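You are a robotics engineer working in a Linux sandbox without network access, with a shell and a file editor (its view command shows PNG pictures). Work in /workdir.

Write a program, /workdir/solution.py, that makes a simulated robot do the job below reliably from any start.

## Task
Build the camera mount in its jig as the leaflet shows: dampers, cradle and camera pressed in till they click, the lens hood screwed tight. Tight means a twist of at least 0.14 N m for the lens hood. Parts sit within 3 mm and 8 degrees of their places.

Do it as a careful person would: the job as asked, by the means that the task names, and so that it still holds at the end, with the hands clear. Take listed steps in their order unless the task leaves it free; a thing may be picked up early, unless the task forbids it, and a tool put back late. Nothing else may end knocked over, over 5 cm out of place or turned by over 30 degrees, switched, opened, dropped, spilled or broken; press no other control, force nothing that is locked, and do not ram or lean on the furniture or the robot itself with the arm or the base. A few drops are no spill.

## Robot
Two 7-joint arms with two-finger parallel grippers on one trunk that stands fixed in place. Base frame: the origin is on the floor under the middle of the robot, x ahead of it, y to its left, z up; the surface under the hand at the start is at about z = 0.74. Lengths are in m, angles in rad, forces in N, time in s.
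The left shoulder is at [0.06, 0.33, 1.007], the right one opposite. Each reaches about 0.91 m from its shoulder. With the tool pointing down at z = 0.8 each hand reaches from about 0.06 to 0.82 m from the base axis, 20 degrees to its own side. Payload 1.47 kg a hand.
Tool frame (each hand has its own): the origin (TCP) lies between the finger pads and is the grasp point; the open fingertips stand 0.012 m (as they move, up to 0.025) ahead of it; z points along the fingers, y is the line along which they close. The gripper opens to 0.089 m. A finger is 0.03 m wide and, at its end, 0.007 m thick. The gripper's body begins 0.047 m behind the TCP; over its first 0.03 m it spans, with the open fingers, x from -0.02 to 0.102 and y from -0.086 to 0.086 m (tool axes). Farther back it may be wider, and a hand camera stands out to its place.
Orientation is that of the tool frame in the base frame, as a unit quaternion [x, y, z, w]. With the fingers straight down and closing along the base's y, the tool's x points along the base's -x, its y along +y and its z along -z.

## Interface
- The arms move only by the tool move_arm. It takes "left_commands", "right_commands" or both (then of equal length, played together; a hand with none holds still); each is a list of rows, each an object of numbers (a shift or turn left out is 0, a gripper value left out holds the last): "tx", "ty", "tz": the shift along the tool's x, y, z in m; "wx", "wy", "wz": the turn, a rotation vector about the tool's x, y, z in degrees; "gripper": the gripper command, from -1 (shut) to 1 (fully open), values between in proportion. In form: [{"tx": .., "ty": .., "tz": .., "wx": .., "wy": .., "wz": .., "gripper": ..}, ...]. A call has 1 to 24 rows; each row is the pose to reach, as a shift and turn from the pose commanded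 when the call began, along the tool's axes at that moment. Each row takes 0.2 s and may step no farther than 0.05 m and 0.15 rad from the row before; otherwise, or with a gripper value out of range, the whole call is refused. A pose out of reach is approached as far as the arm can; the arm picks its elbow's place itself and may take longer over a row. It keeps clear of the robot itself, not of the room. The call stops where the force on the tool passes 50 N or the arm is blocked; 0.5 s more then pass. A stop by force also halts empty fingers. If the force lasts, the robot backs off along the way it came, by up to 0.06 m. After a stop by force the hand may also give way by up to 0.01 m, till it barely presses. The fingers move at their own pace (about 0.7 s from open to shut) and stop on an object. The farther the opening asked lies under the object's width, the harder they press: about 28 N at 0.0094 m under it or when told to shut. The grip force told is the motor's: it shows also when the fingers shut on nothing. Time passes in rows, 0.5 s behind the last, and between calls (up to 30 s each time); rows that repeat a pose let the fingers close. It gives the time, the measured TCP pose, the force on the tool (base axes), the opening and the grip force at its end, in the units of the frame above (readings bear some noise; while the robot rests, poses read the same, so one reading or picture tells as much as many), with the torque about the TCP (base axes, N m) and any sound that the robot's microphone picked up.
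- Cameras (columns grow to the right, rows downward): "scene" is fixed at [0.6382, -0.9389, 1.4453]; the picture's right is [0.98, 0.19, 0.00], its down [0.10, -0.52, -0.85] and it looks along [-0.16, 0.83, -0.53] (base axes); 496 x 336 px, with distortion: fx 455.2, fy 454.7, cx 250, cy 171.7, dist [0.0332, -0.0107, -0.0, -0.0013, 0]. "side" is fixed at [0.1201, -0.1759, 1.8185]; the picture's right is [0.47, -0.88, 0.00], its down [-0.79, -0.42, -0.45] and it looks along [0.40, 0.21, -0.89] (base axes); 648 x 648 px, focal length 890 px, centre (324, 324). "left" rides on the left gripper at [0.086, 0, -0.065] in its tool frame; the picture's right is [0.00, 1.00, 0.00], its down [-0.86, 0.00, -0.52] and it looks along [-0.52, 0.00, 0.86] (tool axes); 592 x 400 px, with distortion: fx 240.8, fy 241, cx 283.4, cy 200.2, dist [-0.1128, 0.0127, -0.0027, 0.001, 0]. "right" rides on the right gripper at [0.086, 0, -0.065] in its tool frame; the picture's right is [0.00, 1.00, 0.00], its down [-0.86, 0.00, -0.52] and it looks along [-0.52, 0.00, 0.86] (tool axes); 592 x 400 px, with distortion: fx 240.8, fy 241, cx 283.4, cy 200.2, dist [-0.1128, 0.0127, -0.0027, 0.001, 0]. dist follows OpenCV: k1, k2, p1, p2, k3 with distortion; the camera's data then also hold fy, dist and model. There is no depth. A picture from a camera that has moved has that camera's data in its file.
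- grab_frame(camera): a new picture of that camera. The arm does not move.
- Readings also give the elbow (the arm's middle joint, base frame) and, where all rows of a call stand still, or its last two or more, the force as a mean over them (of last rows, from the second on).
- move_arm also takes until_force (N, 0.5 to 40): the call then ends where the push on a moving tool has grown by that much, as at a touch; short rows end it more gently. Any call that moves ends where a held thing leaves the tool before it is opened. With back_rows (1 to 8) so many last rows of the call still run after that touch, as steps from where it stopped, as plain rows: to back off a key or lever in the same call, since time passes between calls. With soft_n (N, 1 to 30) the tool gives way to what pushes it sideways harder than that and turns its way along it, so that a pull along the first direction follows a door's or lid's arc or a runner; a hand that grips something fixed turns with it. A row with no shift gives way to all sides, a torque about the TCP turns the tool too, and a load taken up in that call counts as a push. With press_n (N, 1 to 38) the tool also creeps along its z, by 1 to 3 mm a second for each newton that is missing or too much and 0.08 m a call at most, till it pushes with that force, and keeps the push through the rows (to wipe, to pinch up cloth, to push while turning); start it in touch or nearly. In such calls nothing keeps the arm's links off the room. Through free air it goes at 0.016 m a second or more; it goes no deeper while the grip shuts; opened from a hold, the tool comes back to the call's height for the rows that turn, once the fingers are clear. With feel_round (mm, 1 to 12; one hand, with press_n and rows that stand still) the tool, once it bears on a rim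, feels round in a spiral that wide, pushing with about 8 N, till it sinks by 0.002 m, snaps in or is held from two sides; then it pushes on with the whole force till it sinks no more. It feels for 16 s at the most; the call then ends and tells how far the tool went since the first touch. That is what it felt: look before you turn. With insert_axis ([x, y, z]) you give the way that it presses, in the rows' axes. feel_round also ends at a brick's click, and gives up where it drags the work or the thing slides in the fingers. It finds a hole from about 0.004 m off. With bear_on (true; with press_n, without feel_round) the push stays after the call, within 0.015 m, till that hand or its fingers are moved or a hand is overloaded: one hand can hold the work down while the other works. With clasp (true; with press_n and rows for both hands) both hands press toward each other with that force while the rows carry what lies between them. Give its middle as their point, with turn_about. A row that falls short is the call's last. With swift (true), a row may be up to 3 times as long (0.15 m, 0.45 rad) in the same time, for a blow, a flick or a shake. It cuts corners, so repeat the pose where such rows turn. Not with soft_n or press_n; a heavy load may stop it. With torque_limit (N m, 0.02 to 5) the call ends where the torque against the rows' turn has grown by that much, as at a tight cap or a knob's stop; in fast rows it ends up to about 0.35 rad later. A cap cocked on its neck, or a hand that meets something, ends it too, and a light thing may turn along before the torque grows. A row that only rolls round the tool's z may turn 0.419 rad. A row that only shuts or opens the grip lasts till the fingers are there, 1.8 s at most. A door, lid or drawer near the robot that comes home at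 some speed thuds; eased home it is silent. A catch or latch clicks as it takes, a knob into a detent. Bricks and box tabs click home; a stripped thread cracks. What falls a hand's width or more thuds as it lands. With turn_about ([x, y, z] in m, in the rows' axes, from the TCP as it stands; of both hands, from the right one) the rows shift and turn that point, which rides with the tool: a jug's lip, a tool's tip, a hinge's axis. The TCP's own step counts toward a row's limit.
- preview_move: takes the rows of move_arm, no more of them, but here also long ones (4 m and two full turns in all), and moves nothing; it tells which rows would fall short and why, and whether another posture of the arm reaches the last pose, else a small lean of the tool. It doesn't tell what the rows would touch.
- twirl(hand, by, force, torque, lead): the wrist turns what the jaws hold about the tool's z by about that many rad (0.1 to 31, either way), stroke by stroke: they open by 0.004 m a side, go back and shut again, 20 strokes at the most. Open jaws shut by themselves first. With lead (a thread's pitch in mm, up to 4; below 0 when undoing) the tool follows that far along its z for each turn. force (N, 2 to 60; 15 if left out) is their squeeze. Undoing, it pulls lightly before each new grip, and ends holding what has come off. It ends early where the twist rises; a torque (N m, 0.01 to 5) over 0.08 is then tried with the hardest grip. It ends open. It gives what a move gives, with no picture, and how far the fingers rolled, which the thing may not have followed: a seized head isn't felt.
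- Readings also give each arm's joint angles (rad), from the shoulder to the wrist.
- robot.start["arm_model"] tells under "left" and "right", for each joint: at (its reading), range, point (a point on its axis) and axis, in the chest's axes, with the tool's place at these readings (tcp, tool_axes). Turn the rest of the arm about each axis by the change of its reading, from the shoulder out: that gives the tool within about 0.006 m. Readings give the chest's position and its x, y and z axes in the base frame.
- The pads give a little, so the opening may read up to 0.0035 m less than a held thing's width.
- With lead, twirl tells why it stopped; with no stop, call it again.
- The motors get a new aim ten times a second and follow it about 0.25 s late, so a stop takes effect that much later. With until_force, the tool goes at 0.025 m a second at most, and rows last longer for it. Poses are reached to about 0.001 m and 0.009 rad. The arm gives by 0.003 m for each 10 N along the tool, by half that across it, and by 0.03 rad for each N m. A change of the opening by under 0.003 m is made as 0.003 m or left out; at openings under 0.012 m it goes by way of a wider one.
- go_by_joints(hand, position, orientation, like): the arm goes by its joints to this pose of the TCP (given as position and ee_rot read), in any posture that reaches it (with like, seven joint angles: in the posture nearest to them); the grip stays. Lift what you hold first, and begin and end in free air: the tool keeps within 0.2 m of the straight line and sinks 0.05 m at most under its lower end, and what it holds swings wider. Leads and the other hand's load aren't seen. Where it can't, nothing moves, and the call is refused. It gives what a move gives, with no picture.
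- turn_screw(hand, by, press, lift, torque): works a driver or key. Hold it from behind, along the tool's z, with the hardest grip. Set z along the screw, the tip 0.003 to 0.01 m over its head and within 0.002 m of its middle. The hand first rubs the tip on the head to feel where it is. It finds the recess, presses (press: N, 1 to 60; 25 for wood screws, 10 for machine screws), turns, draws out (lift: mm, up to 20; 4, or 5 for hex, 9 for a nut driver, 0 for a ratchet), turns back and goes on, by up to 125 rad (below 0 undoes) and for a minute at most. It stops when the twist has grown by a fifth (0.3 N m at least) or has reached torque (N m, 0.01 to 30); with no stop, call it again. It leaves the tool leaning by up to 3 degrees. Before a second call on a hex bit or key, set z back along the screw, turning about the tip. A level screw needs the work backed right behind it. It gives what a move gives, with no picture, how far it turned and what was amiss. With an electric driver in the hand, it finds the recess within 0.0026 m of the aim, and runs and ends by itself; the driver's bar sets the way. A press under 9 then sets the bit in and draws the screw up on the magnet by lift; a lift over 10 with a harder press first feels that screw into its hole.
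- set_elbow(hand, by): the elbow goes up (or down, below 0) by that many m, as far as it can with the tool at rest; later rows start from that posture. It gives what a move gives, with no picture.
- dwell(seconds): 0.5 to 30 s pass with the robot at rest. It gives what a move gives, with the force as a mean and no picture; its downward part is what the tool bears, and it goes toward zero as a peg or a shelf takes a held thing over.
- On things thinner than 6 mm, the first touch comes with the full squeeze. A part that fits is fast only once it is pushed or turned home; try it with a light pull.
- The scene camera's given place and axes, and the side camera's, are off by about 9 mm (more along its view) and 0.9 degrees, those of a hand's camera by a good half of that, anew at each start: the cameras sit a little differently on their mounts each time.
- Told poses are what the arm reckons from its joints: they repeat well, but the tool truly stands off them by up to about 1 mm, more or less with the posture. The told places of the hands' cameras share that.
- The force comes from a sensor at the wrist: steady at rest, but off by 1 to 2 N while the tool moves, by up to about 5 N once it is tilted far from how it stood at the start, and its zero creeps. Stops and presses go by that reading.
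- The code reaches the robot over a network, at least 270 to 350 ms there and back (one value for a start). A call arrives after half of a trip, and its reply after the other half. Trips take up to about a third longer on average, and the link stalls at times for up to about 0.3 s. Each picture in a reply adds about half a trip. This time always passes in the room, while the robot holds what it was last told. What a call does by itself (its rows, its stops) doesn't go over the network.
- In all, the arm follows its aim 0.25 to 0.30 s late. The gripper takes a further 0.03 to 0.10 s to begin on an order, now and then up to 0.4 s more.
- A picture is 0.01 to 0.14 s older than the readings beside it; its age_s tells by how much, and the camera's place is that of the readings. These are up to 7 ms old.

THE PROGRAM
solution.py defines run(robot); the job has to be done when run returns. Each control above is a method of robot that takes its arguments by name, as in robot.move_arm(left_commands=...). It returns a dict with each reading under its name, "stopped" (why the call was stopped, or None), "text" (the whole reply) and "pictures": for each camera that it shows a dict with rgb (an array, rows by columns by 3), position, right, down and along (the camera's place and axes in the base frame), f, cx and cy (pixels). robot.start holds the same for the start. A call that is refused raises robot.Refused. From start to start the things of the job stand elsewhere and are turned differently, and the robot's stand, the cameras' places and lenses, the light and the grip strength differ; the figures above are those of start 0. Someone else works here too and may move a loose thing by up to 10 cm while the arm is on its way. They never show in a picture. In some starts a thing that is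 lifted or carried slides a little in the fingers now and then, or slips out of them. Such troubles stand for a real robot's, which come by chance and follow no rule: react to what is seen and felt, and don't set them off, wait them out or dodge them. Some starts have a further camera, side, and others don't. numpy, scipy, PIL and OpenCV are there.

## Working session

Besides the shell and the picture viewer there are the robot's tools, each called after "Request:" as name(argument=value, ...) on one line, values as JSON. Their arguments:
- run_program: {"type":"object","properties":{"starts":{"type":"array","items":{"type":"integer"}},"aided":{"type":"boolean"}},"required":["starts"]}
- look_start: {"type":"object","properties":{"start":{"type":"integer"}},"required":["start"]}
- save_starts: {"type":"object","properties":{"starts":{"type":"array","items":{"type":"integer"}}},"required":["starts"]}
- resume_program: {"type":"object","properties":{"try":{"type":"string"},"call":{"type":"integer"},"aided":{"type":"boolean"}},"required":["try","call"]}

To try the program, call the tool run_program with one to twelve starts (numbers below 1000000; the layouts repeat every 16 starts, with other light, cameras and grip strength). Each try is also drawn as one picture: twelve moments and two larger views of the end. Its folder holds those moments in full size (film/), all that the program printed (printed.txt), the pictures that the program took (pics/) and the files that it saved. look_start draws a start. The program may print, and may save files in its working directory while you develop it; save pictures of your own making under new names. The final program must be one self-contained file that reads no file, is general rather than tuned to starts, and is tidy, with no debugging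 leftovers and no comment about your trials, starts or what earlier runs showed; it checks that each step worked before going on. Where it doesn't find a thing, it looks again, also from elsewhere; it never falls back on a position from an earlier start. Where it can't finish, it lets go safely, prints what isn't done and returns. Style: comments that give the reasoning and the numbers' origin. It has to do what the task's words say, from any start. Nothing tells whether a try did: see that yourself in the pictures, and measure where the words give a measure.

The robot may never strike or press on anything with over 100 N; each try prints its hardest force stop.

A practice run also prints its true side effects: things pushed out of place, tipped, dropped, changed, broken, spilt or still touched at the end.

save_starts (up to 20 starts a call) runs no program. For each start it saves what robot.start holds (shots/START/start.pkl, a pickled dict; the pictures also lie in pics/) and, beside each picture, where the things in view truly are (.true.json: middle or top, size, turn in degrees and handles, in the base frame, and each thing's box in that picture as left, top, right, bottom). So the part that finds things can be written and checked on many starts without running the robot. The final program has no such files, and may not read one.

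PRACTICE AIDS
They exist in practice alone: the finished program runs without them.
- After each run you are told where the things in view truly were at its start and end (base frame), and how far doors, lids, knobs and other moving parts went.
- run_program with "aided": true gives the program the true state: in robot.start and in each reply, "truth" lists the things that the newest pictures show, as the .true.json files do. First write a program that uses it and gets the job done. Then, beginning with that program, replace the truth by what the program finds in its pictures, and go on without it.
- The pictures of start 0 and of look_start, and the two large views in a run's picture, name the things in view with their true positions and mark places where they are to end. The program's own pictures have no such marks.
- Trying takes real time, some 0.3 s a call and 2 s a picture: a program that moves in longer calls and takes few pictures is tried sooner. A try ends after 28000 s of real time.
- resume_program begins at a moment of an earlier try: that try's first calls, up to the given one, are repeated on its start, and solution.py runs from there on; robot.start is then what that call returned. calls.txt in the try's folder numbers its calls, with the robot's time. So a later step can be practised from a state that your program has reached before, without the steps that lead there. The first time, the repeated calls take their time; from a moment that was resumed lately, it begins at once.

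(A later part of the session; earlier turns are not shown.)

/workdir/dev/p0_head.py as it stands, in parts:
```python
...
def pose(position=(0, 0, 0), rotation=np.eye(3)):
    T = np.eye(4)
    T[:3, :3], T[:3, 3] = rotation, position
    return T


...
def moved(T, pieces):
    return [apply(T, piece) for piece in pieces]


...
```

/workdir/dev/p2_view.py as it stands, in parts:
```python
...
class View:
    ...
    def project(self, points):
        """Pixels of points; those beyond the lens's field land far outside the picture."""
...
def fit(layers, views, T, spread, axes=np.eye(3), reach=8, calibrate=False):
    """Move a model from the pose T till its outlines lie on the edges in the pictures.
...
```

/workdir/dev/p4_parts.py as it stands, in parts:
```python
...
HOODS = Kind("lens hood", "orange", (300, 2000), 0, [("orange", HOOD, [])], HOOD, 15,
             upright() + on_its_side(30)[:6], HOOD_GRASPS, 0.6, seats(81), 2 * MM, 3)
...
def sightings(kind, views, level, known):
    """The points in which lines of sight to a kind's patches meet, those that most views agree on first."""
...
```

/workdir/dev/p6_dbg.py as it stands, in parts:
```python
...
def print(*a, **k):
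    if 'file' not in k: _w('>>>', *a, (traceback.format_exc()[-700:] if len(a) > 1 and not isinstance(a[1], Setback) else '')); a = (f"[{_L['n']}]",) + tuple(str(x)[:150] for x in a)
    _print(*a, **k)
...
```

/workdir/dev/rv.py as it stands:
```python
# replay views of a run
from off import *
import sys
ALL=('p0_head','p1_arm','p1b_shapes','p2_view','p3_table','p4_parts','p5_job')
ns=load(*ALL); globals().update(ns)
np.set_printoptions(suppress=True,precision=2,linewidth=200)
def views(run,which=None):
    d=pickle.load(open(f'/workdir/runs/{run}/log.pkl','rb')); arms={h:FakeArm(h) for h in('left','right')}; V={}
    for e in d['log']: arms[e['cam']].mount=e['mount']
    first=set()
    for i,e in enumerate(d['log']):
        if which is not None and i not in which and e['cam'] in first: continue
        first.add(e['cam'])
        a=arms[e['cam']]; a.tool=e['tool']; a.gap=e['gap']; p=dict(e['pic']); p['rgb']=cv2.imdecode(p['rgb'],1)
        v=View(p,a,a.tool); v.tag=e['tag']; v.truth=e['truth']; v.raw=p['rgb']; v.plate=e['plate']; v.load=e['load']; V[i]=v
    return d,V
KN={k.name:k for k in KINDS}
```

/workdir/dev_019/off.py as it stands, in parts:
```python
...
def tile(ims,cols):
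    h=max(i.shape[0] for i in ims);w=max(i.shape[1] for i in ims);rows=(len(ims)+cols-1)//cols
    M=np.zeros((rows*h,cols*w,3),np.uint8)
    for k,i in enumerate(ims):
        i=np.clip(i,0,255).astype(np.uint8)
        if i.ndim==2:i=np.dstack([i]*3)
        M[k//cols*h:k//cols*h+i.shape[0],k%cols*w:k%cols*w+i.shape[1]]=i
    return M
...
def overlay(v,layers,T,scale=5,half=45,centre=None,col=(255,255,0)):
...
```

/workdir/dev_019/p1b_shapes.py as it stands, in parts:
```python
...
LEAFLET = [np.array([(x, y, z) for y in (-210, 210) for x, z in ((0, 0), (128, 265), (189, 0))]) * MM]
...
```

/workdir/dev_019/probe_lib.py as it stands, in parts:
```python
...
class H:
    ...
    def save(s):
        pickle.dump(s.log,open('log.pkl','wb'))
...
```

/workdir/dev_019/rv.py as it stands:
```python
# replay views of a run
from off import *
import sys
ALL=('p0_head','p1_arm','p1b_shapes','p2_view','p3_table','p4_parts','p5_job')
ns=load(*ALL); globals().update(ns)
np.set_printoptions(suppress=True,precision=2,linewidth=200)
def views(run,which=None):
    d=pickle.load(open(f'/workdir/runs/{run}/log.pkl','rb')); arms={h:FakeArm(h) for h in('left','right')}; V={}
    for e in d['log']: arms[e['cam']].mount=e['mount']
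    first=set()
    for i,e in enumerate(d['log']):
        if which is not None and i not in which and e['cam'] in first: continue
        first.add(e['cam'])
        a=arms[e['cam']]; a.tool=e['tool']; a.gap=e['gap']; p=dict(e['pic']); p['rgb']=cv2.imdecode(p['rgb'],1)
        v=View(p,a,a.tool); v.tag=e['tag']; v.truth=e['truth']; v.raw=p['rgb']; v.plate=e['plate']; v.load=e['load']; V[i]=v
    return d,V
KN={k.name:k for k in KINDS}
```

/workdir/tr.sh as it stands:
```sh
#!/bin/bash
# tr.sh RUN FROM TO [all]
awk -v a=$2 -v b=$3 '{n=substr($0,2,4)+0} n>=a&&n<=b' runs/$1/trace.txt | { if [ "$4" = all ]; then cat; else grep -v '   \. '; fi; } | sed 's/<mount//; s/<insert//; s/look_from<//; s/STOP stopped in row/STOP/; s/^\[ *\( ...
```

View /tmp/a.png

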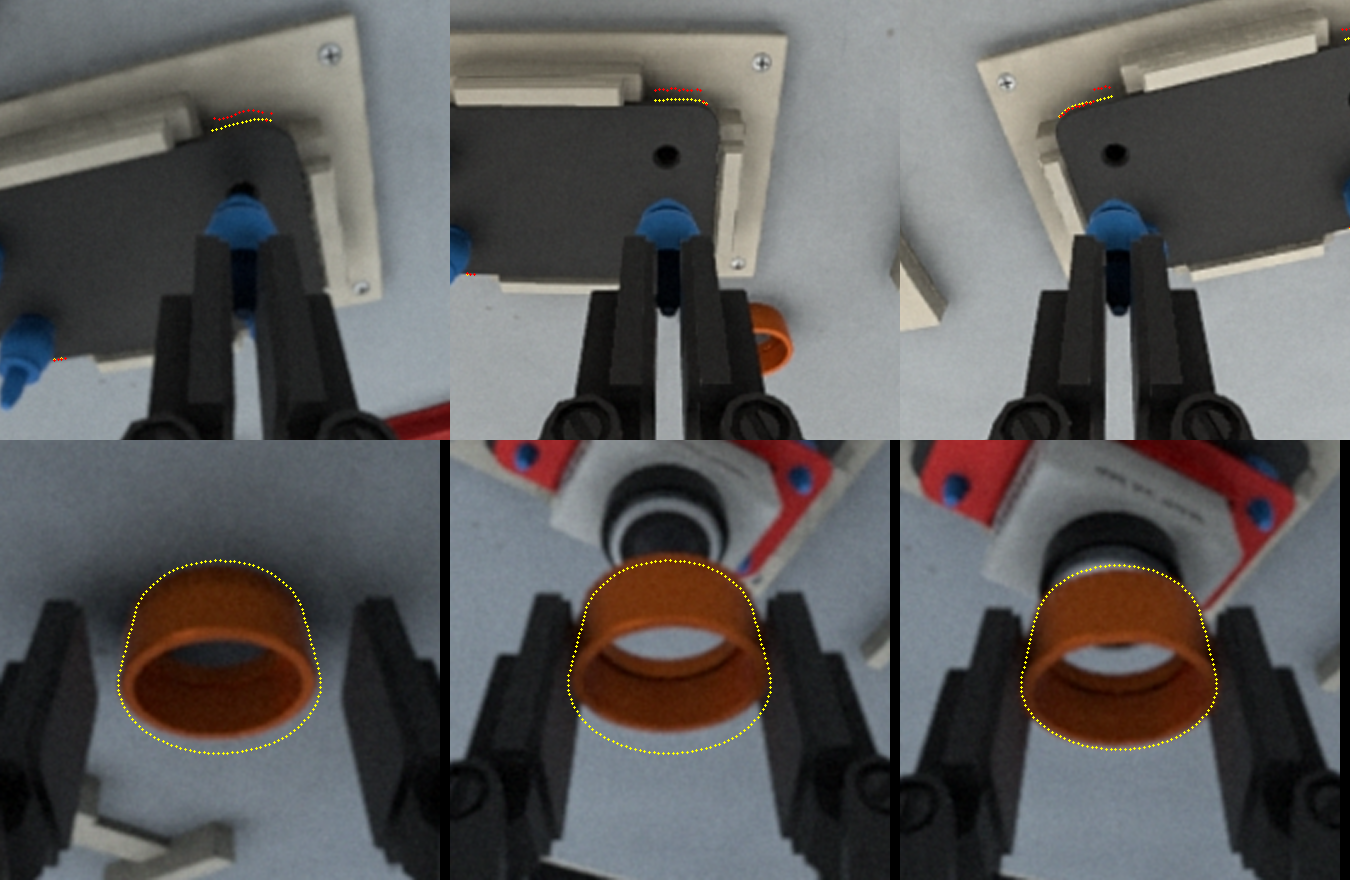

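```bash
cd /workdir; W=150 ./tr.sh 020_start4 240 262 all | grep -v "in_seat\|remeasure" | head -24; echo; W=150 ./tr.sh 020_start0 254 272 | head; echo; W=170 ./tr.sh 020_start2 311 315 all | head -12; echo;  W=150 ./tr.sh 020_start27 255 263 all | head -14
```

```text
240 . r nudge<press p[630.8 82.6 839.5] F[0.1 0.2 3.7] Tz0.02 g39.9 q3 0.92 q7 -0.75 
241 . r nudge<press p[630.8 82.7 839.4] F[-0.4 -0.3 6.2] Tz0.05 g39.9 q3 0.92 q7 -0.75 
242 . r nudge<press p[630.6 82.4 839.3] F[-0.1 0.3 9.3] Tz0.02 g39.9 q3 0.92 q7 -0.75 
243 . r nudge<press p[630.6 82.3 839.2] F[0.1 0.2 12.4] Tz0.03 g39.9 q3 0.92 q7 -0.75 
244 . r nudge<press p[630.4 82.2 839. ] F[0.3 -0.2 15.7] Tz0.03 g39.9 q3 0.92 q7 -0.75 
245 . r nudge<press p[630.3 82.4 838. ] F[1.2 1.6 18.1] Tz0.01 g39.9 q3 0.92 q7 -0.75 {'heard': 'snap'} 
246 . r nudge<press p[630.6 82.6 838.1] F[-0.6 -0.4 2.4] Tz0.01 g39.9 q3 0.92 q7 -0.75 
246 PRESSED camera True 2.7 [-0.6 0.5 2.7]
247 . r grip<let_go p[630.6 82.4 836.8] F[-0. 0.1 0.7] Tz0.02 g54.3 q3 0.92 q7 -0.75 
247 >>> Setback: the right hand has no free way 
248 . r recover p[630.7 82.3 836.9] F[0.1 0.3 0.1] Tz0.01 g54.3 q3 0.92 q7 -0.75 
249 . r line<travel<park<use<peek<find p[631.5 81.7 856.4] F[0.1 0.2 -0.1] Tz0.03 g54.3 q3 0.93 q7 -0.76 
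250 . r line<travel<park<use<peek<find p[526.7 -288.9 970.2] F[0.3 0.6 0. ] Tz0.0 g54.3 q3 1.10 q7 -0.65 
251 . r line<travel<park<use<peek<find p[422.2 -660.1 1083.5] F[0.1 0.5 -0.1] Tz0.01 g54.3 q3 0.79 q7 -0.01 
252 . r by_joints<park<use<peek<find p[420.3 -660.3 1079.9] F[-0.3 0.2 -0.1] Tz0.01 g54.3 q3 0.35 q7 -0.04 
253 . l line<travel<peek<find p[556.9 336.3 983.1] F[0.2 -0.3 0. ] Tz-0.03 g88.8 q3 0.25 q7 0.47 
254 . l line<travel<peek<find p[693.2 11.5 885.9] F[0.3 -0.5 0.1] Tz-0.02 g88.8 q3 0.35 q7 0.87 
255 . l line<travel<peek<find p[692.9 12. 845.2] F[-0.1 -0.2 0.1] Tz-0.01 g88.8 q3 0.33 q7 0.89 
256 view 64 peek<find
257 . l line<travel<peek<find p[692.4 11.2 885.6] F[0. -0.3 -0.2] Tz-0.02 g88.8 q3 0.34 q7 0.87 
258 . l line<travel<peek<find p[671.3 130.5 885.1] F[0.3 -0.4 -0.2] Tz-0.02 g88.8 q3 0.34 q7 0.75 
259 . l line<travel<peek<find p[672. 129.3 846.4] F[-0.1 -0.3 -0.2] Tz-0.02 g88.8 q3 0.35 q7 0.79 
260 view 65 peek<find
260 FOUND lens hood at [727.8 81.9 751.4] tilt 9.2 ERR [-0.2 -1.1 2.4] truetilt 0

257 view 66 peek<find
259 view 67 peek<find
259 FOUND lens hood at [463.5 138.2 756.5] tilt 133.3 ERR [0.5 -0.8 7.5] truetilt 0
259 >>> Setback: no hand can get at the lens hood 
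262 view 68 peek<find
264 view 69 peek<find
264 FOUND lens hood at [462.5 138.7 749.2] tilt 0.0 ERR [-0.5 -0.3 0.2] truetilt 0
266 view 70 peek<inspect
268 view 71 peek<inspect
268 fit in_seat share 0.65 moved [0.8 -0.3 -0.2] turn [-0.1 -0.1 -0.3] camera at [579.3 90. 815.8] tilt 0.2 ERR [-0.7 0. 1.8] truetilt 0 yaw -0.1

311 . r nudge<press p[600.9 -6.6 812.8] F[0.9 -0.4 25.3] Tz0.06 g7.2 q3 0.09 q7 0.13 
312 . r nudge<press p[602.6 -6.5 812.6] F[3.2 0.4 0.8] Tz0.05 g7.2 q3 0.09 q7 0.12 
312 PRESSED damper False -8.9 [6. 2.8 -9.6]
313 . r line p[601.3 -6.2 841.6] F[0. 0. -1.] Tz0.02 g7.2 q3 0.10 q7 0.11 
313 >>> Setback: the damper did not click 
314 . r recover p[601.2 -6.3 841.2] F[-0. -0.1 -0.9] Tz0.02 g7.2 q3 0.10 q7 0.11 
314 SETDOWN right damper grasp 0 fit cost 1.9 roll -7 lean 0 [450. -40. 760.4]
314 >>> Setback: the right hand has no free way 
315 . r recover p[601.2 -6.3 841.2] F[-0. -0.1 -0.9] Tz0.02 g7.2 q3 0.10 q7 0.11 
315 SETDOWN right damper grasp 0 fit cost 1.9 roll -7 lean 0 [450. -40. 760.4]
315 >>> Setback: the right hand has no free way 

255 . r nudge<feel<close_in<pick p[599.7 -102.2 813.6] F[0.2 -0.2 -0.2] Tz0.02 g23.7 q3 0.53 q7 0.15 
256 view 65 sight<close_in<pick
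256 fit sight share 0.89 moved [0.8 0.7 -0. ] turn [-0. 0. 0.1] damper at [600.6 -101.2 780. ] tilt 0.0 ERR [1.6 1.8 2. ] truetilt 0
257 . r line<settle<close_in<pick p[600.9 -101.4 813.8] F[0.2 -0.2 -0.4] Tz0.02 g23.7 q3 0.52 q7 0.16 
258 . r line<settle<close_in<pick p[600.5 -100.6 813.9] F[-0.2 -0.1 0. ] Tz0.01 g23.7 q3 0.53 q7 0.15 
259 . r grip<seize<pick p[601.1 -101.4 813.9] F[0.4 -1.3 -0.1] Tz0.01 g7.2 q3 0.53 q7 0.15 
259 INSERT
260 . r line<travel p[600.6 -101.1 855.3] F[0.3 -0.1 -1.1] Tz0.0 g7.5 q3 0.55 q7 0.12 
261 . r line<travel p[561.5 -100.7 856.1] F[0.2 -0.2 -1.3] Tz0.0 g7.5 q3 0.58 q7 0.12 
262 . r line<travel p[561.8 -102.7 849.3] F[-0.1 -0.1 -0.9] Tz0.02 g7.5 q3 0.58 q7 0.10 
263 view 66 see_load
263 fit see_load share 0.50 moved [0.5 -1. 0.5] turn [-0.4 0.6 0. ] damper at [563.2 -102.7 816.1] tilt 0.8 ERR [3.2 1.3 2.1] truetilt 4
263 fit see_load share 0.75 moved [0.8 -1. 3. ] turn [-3.6 6.1 0.1] damper at [563.5 -102.7 815.7] tilt 7.1 ERR [3.5 1.3 1.7] truetilt 4
263 fit remeasure share 0.15 moved [-0.8 0.8 0.1] turn [0. 0. 1.4] plate at [579.6 -58.4 765.9] tilt 0.0 ERR [38.6 3.6 -33.1] truetilt 4 yaw -0.6
```

```bash
cd /workdir/dev; cat > t9.py <<'E'
from rv import *
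ims=[]
for run,idx in (('020_start4',[64,65]),('020_start0',[66,67])):
    d,V=views(run,idx); vs=[V[i] for i in idx]
    c=[np.array(t['centre']) for t in vs[0].truth if t['name']=='lens hood'][0]
    P,s=fit(HOODS.layers,vs,pose(np.r_[c[:2],d['level']+.009]),(6,6,.01,.01,.01,1)); print(s,(P[:3,3]-c)*1e3, sightings(HOODS,vs,d['level'],moved(d['leaflet'],LEAFLET)))
    for v in vs:
        ims.append(overlay(v,HOODS.layers,P,scale=3,half=50)); u=tuple(map(float,np.round(v.project(P[:3,3])))); ims.append(cv2.resize(cv2.getRectSubPix(v.maps['orange'].astype(np.float32),(101,101),u),None,fx=3,fy=3)*300)
save(tile(ims,4))
E
python3 t9.py
```

```text
0.7081081081081081 [-0.18 -0.87  0.25] [array([0.73, 0.08, 0.76])]
0.7142857142857143 [-0.42 -0.28  0.2 ] [array([0.46, 0.14, 0.76])]
```

View /tmp/a.png

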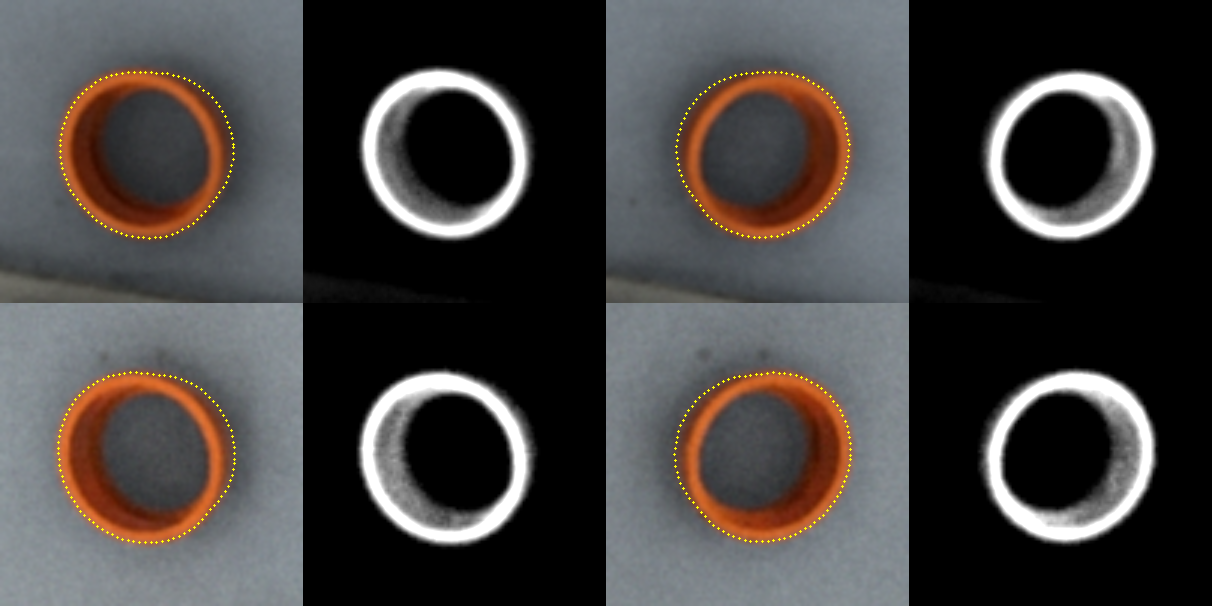

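```bash
cd /workdir; ls; wc -l dev/p*.py; cat build.sh; cat dev/p0_head.py
```

```text
__pycache__
build.sh
dev
dev_019
mont.py
pics
runs
shots
solution.py
start0
summ.py
tr.sh
  110 dev/p0_head.py
  198 dev/p1_arm.py
   81 dev/p1b_shapes.py
  209 dev/p2_view.py
  104 dev/p3_table.py
  173 dev/p4_parts.py
  626 dev/p5_job.py
   74 dev/p6_dbg.py
   25 dev/probe2.py
   25 dev/probe3.py
   51 dev/probe_lib.py
 1676 total
#!/bin/bash
# build.sh dev | final
cd /workdir/dev
cat p0_head.py p1_arm.py p1b_shapes.py p2_view.py p3_table.py p4_parts.py p5_job.py > ../solution.py
[ "$1" = dev ] && cat p6_dbg.py >> ../solution.py
python3 -m py_compile ../solution.py && wc -l ../solution.py
"""Build the mapping-camera mount in its jig: four dampers, cradle, camera, lens hood.

Each hand camera is first calibrated on the hanger plate.  Every part is then found by
colour and shape, measured by fitting its model to close pictures, gripped with a grasp
that is checked for reach and clearance, measured again in the hand, and pressed home
(or screwed tight) under force control.  Lengths are in m, forces in N, angles in degrees
unless they are joint angles; poses are 4 x 4 matrices in the base frame.
"""
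import functools
import itertools
from dataclasses import dataclass

import cv2
import numpy as np
from scipy import ndimage
from scipy.spatial.transform import Rotation

MM = 0.001
UP = np.array([0.0, 0.0, 1.0])
SIDE = {"left": 1, "right": -1}
OTHER = {"left": "right", "right": "left"}


class Setback(Exception):
    """A step went wrong in a way that looking again and retrying may mend."""


# ---------------------------------------------------------------- poses

def pose(position=(0, 0, 0), rotation=np.eye(3)):
    T = np.eye(4)
    T[:3, :3], T[:3, 3] = rotation, position
    return T


def inv(T):
    return pose(-T[:3, :3].T @ T[:3, 3], T[:3, :3].T)


def apply(T, points):
    return np.asarray(points) @ T[:3, :3].T + T[:3, 3]


def moved(T, pieces):
    return [apply(T, piece) for piece in pieces]


def shifted(T, by):
    return pose(T[:3, 3] + by, T[:3, :3])


def unit(v):
    return v / np.maximum(np.linalg.norm(v, axis=-1, keepdims=True), 1e-12)


def rot(vector):
    """Rotation matrix of a rotation vector in rad."""
    return cv2.Rodrigues(np.array(vector, float))[0]


def rotvec(R):
    return Rotation.from_matrix(R).as_rotvec()


def about(axis, degrees):
    return rot(np.radians(degrees) * np.eye(3)["xyz".index(axis)])


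def swing(a, b):
    """The least rotation that takes the unit vector a to b."""
    axis = np.cross(a, b)
    if np.linalg.norm(axis) < 1e-9:
        axis = np.cross(a, np.eye(3)[np.argmin(np.abs(a))])
    return rot(unit(axis) * np.arccos(np.clip(a @ b, -1, 1)))


def angle(a, b):
    return np.degrees(np.arccos(np.clip(unit(a) @ unit(b), -1, 1)))


def near(A, B, distance, degrees):
    miss = inv(A) @ B
    return np.linalg.norm(miss[:3, 3]) < distance and np.linalg.norm(rotvec(miss[:3, :3])) < np.radians(degrees)


def wrap(degrees, period=360):
    return (degrees + period / 2) % period - period / 2


DOWN = np.diag([-1.0, 1.0, -1.0])   # fingers down, closing along y, hand camera toward the robot


def attitude(yaw, pitch=0):
    """The tool pointing down, turned by yaw and pitched about its closing line (> 0: camera side up)."""
    return about("z", yaw) @ DOWN @ about("y", pitch)


def yaw_and_lean(R):
    """Split a tool orientation into a yaw and the lean (rotation vector) that rides with it."""
    level = swing(R[:, 2], -UP) @ R @ DOWN
    yaw = np.degrees(np.arctan2(level[1, 0], level[0, 0]))
    return yaw, rotvec(about("z", -yaw) @ R @ DOWN)


def between(A, B, turn, s):
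    """The pose a share s of the way from A to B, with the yaw changing by `turn` in all."""
    (yaw, lean_a), (_, lean_b) = yaw_and_lean(A[:3, :3]), yaw_and_lean(B[:3, :3])
    R = about("z", yaw + s * turn) @ rot(lean_a + s * (lean_b - lean_a)) @ DOWN
    return pose(A[:3, 3] + s * (B[:3, 3] - A[:3, 3]), R)
```

```bash
cd /workdir; cat dev/p1_arm.py dev/p1b_shapes.py
```

```text
# ---------------------------------------------------------------- the arms

FULL_GAP = 0.0888


def fingertip(gap):
    """How far the fingertips stand ahead of the TCP: 12 mm open, 25 mm at most.

    They swing on links 55 mm long, which stand parallel to the tool at a gap of 18 mm.
    """
    return np.sqrt(0.055 ** 2 - (gap / 2 - 0.009) ** 2) - 0.030


def camera_pose(picture):
    axes = np.array([picture[key] for key in ("right", "down", "along")]).T
    return pose(picture["position"], Rotation.from_matrix(axes).as_matrix())


class Arm:
    """One arm: its kinematics, its readings and its moves."""

    def __init__(self, robot, name):
        self.robot, self.name, self.side = robot, name, SIDE[name]
        self.reply = robot.start
        model, chest = robot.start["arm_model"][name], np.array(robot.start["chest position"])
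        self.q0 = np.array(model["at"])
        self.points = np.array(model["point"]) + chest
        self.axes = unit(np.array(model["axis"]))
        self.tool0 = pose(model["tcp"] + chest, Rotation.from_matrix(np.array(model["tool_axes"]).T).as_matrix())
        self.shoulder = self.points[0]
        self.sounds = []
        self.told_mount = inv(self.tool) @ camera_pose(robot.start["pictures"][name])
        self.mount = self.told_mount    # the camera's place on the hand, till it is calibrated
        self.table_colour = None
        self.parked = False
        self.load = None                # the part in the fingers

    # -- readings

    def read(self, key):
        return np.array(self.reply[f"{self.name}_{key}"], float)

    @property
    def tool(self):
        return pose(self.read("position"), Rotation.from_quat(self.read("ee_rot")).as_matrix())

    @property
    def joints(self):
        return self.read("joint angles")

    @property
    def gap(self):
        return float(self.read("finger_gap"))

    @property
    def force(self):
        return self.read("mean force" if f"{self.name}_mean force" in self.reply else "wrist_force")

    # -- kinematics

    def forward(self, q):
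        """The tool's pose and each joint's point and axis at the joint angles q."""
        R, t = np.eye(3), np.zeros(3)
        points, axes = np.empty((7, 3)), np.empty((7, 3))
        for i, change in enumerate(q - self.q0):
            points[i], axes[i] = R @ self.points[i] + t, R @ self.axes[i]
            R = R @ rot(self.axes[i] * change)
            t = points[i] - R @ self.points[i]
        return pose(t, R) @ self.tool0, points, axes

    def jacobian(self, q):
        T, points, axes = self.forward(q)
        return T, np.vstack([np.cross(axes, T[:3, 3] - points).T, axes.T])

    def bearing(self, T):
        return np.degrees(np.arctan2(T[1, 3] - self.shoulder[1], T[0, 3] - self.shoulder[0]))

    def roll(self, T):
        """How far the hand is turned from having its camera on the far side, where joint 7 reads 0."""
        return wrap(yaw_and_lean(T[:3, :3])[0] - self.bearing(T) - 180)

    def stretch(self, T):
        """From the shoulder to the wrist, which lies 0.247 behind the TCP; 0.725 is all there is."""
        return np.linalg.norm(T[:3, 3] - 0.247 * T[:3, 2] - self.shoulder)

    def strain(self, T):
        """A cost for rolling the hand far, stretching the arm and reaching across the chest."""
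        return (abs(self.roll(T)) / 90 + max(0, self.stretch(T) - 0.68) / 0.015
                + max(0, -self.side * self.bearing(T) - 35) / 10)

    def posture(self, T):
        """Joint angles that reach T with the elbow straight up (joint 3 at 0), or None.

        The bounds keep 13 mm short of the stretched arm (joint 4), away from the straight
        wrist (joint 6) and 0.2 rad inside the roll's range: at that limit the arm would
        swing its elbow far round, toward the robot itself.
        """
        if self.stretch(T) > 0.725:
            return None
        q = np.r_[-self.side * np.radians(self.bearing(T)), 0.5, 0, 1.6, 0, 1.1, self.side * np.radians(self.roll(T))]
        free = [0, 1, 3, 4, 5, 6]
        for _ in range(25):
            now, J = self.jacobian(q)
            miss = np.r_[T[:3, 3] - now[:3, 3], rotvec(T[:3, :3] @ now[:3, :3].T)]
            if np.abs(miss).max() < 2e-4:
                q[6] = (q[6] + np.pi) % (2 * np.pi) - np.pi
                easy = 0.8 < q[3] < 2.75 and abs(q[4]) < 1.7 and 0.35 < q[5] < 2.7 and abs(q[6]) < 2.85
                return q if easy else None
            J = J[:, free]
            step = np.linalg.solve(J.T @ J + 1e-5 * np.eye(6), J.T @ miss)
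            q[free] += step / max(1, np.abs(step).max() / 0.4)
        return None

    def turn_between(self, A, roll, B):
        """The change of yaw from A (reached with joint 7 at `roll`) to B that stays within its range."""
        q = self.posture(B)
        change = wrap(yaw_and_lean(B[:3, :3])[0] - yaw_and_lean(A[:3, :3])[0])
        if q is None:
            return change
        wanted = self.side * np.degrees(q[6] - roll) + self.bearing(B) - self.bearing(A)
        return wanted + wrap(change - wanted)

    def viewpoint(self, target, yaw, pitch, distance, above, aside=0.0):
        """The tool pose that puts a target `distance` from the camera, `above` (degrees) and `aside` off its axis."""
        R = attitude(yaw, pitch)
        return pose(target - R @ apply(self.mount, about("x", above) @ [aside, 0, distance]), R)

    # -- moves

    def call(self, control, **arguments):
        self.reply = getattr(self.robot, control)(**arguments)
        self.parked = False
        if "heard" in self.reply:
            self.sounds.append(str(self.reply["heard"]))
        return self.reply["stopped"]

    def unhindered(self, stopped, expected=None):
        if stopped and not (expected and expected in stopped):
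            raise Setback(f"the {self.name} arm was stopped ({stopped})")

    def rows(self, steps, **options):
        """Play poses that are given relative to the commanded pose; returns why the call stopped."""
        rows = [dict(zip(("tx", "ty", "tz", "wx", "wy", "wz"),
                         map(float, np.r_[S[:3, 3], np.degrees(rotvec(S[:3, :3]))]))) for S in steps]
        return self.call("move_arm", **{self.name + "_commands": rows}, **options)

    def nudge(self, by, step=2 * MM, **options):
        """Shift the commanded pose (base axes), whatever load bends the arm at the moment."""
        by = self.tool[:3, :3].T @ by
        n = int(np.clip(np.ceil(np.linalg.norm(by) / step), 1, 22))
        return self.rows([pose(by * min(i / n, 1)) for i in range(1, n + 3)], **options)

    def feel(self, by, step=2 * MM):
        """Shift slowly and stop at a touch (3.5 N: the moving sensor errs by 2); tells whether there was one."""
        stopped = self.nudge(by, step, until_force=3.5)
        self.unhindered(stopped, "as was asked")
        return bool(stopped)

    def line(self, goal, step=0.035):
        """Go straight to a pose through free air, easing in and out.

        An arm that starts out bent by a load misses by that bend, so it may take a second go.
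        """
        for _ in range(2):
            start = origin = self.tool
            turn = self.turn_between(start, self.joints[6], goal)
            lean = np.linalg.norm(yaw_and_lean(goal[:3, :3])[1] - yaw_and_lean(start[:3, :3])[1])
            # Rows may step 0.05 m and 0.15 rad; a call holds 24 rows and here stays under half a turn.
            n = 1 + int(max(np.linalg.norm(goal[:3, 3] - start[:3, 3]) / step, (abs(np.radians(turn)) + lean) / 0.14))
            shares = np.cumsum(np.r_[0.5, np.ones(n - 1), 0.5]) / n
            for part in np.array_split(shares, len(shares) // 21 + 1):
                path = [between(start, goal, turn, s) for s in part]
                self.unhindered(self.rows([inv(origin) @ T for T in path]))
                origin = path[-1]
            if near(self.tool, goal, 6 * MM, 3.5):
                return
        raise Setback(f"the {self.name} arm fell short of its goal")

    def settle(self, goal):
        """Make up a small miss.  The joints move in steps worth about 1 mm, so less than 0.7 mm is let be."""
        for _ in range(2):
            if not near(self.tool, goal, 0.7 * MM, 0.6):
                self.line(goal, 0.01)

    def grip(self, gap):
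        """Open to that gap; 0 shuts with the full squeeze."""
        command = float(np.clip(2 * gap / FULL_GAP - 1, -1, 1))
        self.call("move_arm", **{self.name + "_commands": [{"gripper": command}]})

    def by_joints(self, goal):
        self.unhindered(self.call("go_by_joints", hand=self.name, position=goal[:3, 3].tolist(),
                                  orientation=Rotation.from_matrix(goal[:3, :3]).as_quat().tolist(),
                                  like=self.posture(goal).tolist()))

    def look(self):
        picture = self.robot.grab_frame(camera=self.name)["pictures"][self.name]
        return View(picture, self, camera_pose(picture) @ inv(self.told_mount))


# ---------------------------------------------------------------- shapes
# A solid is a list of convex pieces, each given by its corner points.  The sizes (in mm
# here) are measured from pictures; a part's frame has its origin in its middle, z up.

def prism(outline, low, high):
    return np.vstack([np.c_[outline, np.full(len(outline), z)] for z in (low, high)]) * MM


def slab(length, width, low, high, corner=0.0):
    turn = np.radians([q * 90 + a for q in range(4) for a in (np.linspace(0, 90, 6) if corner else [45])])
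    way = np.c_[np.cos(turn), np.sin(turn)]
    signs = np.repeat([[1, 1], [-1, 1], [-1, -1], [1, -1]], len(turn) // 4, axis=0)
    return prism(signs * [length / 2 - corner, width / 2 - corner] + corner * way, low, high)


def lathed(*profile):
    """A round piece from (radius, height) pairs."""
    turn = np.arange(32) * np.pi / 16
    return np.vstack([np.c_[r * np.cos(turn), r * np.sin(turn), np.full(32, z)] for r, z in profile]) * MM


BALL, COLLAR = -2.5, 7                  # heights of a damper's ball and of its upper collar's top
DAMPER = [lathed((3.2, -20), (3.2, -12)), lathed((7.3, -12), (7.3, -10)),
          lathed(*[(9.2 * np.cos(a), BALL + 9.5 * np.sin(a)) for a in np.linspace(-0.8, 0.8, 7)]),
          lathed((7.3, 5), (7.3, COLLAR)), lathed((3.5, COLLAR), (3.5, 14.5), (2, 19.5))]
CRADLE = [slab(108, 58, -6.5, -3.5, 7), slab(64, 46, -3.5, 6.5)]
BODY, BODY_TOP = [slab(57.6, 39.6, -26, 8)], [slab(57.6, 39.6, 7.9, 8)]
BARREL, NOSE, LENS = [lathed((17.3, 8), (17.3, 22))], [lathed((15, 22), (15, 26))], [lathed((12.4, 26))]
HOOD = [lathed((19.3, -9), (20.3, 9))]  # its shaded foot shows a little narrower than it is
PLATE = [slab(122, 78, -4, 0, 9)]       # its frame lies on its top face
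CLAMPS = [slab(72, 100, -20, 2), slab(144, 56, -20, 2)]     # where the jig hides the plate's edge
JIG = [slab(144, 100, -26, 2), slab(158, 104, -26, -20)]
PLATE_HEIGHT = 25.5 * MM
# The leaflet is a tent; its frame lies in the middle of its front foot, x pointing back.
LEAFLET = [np.array([(x, y, z) for y in (-210, 210) for x, z in ((0, 0), (128, 265), (189, 0))]) * MM]


def leaflet_steps(swell):
    """The leaflet as a stair of boxes, `swell` mm larger all round."""
    return [block((z * 128 / 265 - swell, 189 + swell), [(-210 - swell, 0), (210 + swell, z + 10 + swell),
                                                         (210 + swell, 0), (-210 - swell, z + 10 + swell)])
            for z in range(0, 265, 10)]


def block(xs, corners):
    return np.array([(x, y, z) for x in xs for y, z in corners]) * MM


def fingers(gap, swell=0.0):
    """Both fingers with their links in the tool frame, tips first, `swell` mm larger all round."""
    tip, half = fingertip(gap) / MM, gap / 2 / MM
    return [block((-15 - swell, 15 + swell),
                  [(side * (half + y), tip + z) for y, z in ((-swell, front + swell), (a + swell, front + swell),
                                                              (b + swell, back), (-swell, back))])
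            for front, back, a, b in ((0, -18, 7.3, 7.3), (-18, -41, 8.2, 8.2), (-41, -52, 15, 20), (-52, -72, 27, 42))
            for side in (-1, 1)]


# Behind the fingers: the linkage's root, the body with the wrist, the hand camera and its arm.
HAND = [block(xs, [(y, z) for y in (-half, half) for z in zs])
        for xs, half, zs in (((-20, 20), 62, (-58, -85)), ((-40, 40), 62, (-85, -160)), ((-62, 45), 45, (-140, -260)),
                             ((62, 106), 22, (-47, -95)), ((40, 106), 14, (-95, -175)))]


def skin(pieces, spacing):
    """Points all over the boxes that bound the pieces."""
    points = []
    for piece in pieces:
        ticks = [np.linspace(a, b, int((b - a) / spacing) + 2) for a, b in zip(piece.min(0), piece.max(0))]
        grid = np.stack(np.meshgrid(*ticks, indexing="ij"), -1)
        shell = np.ones(grid.shape[:3], bool)
        shell[1:-1, 1:-1, 1:-1] = False
        points.append(grid[shell])
    return np.vstack(points)


@functools.lru_cache
def hand_skin(gap_mm):
    return np.vstack([skin(fingers(gap_mm * MM), 4 * MM), skin(HAND, 9 * MM)])
```

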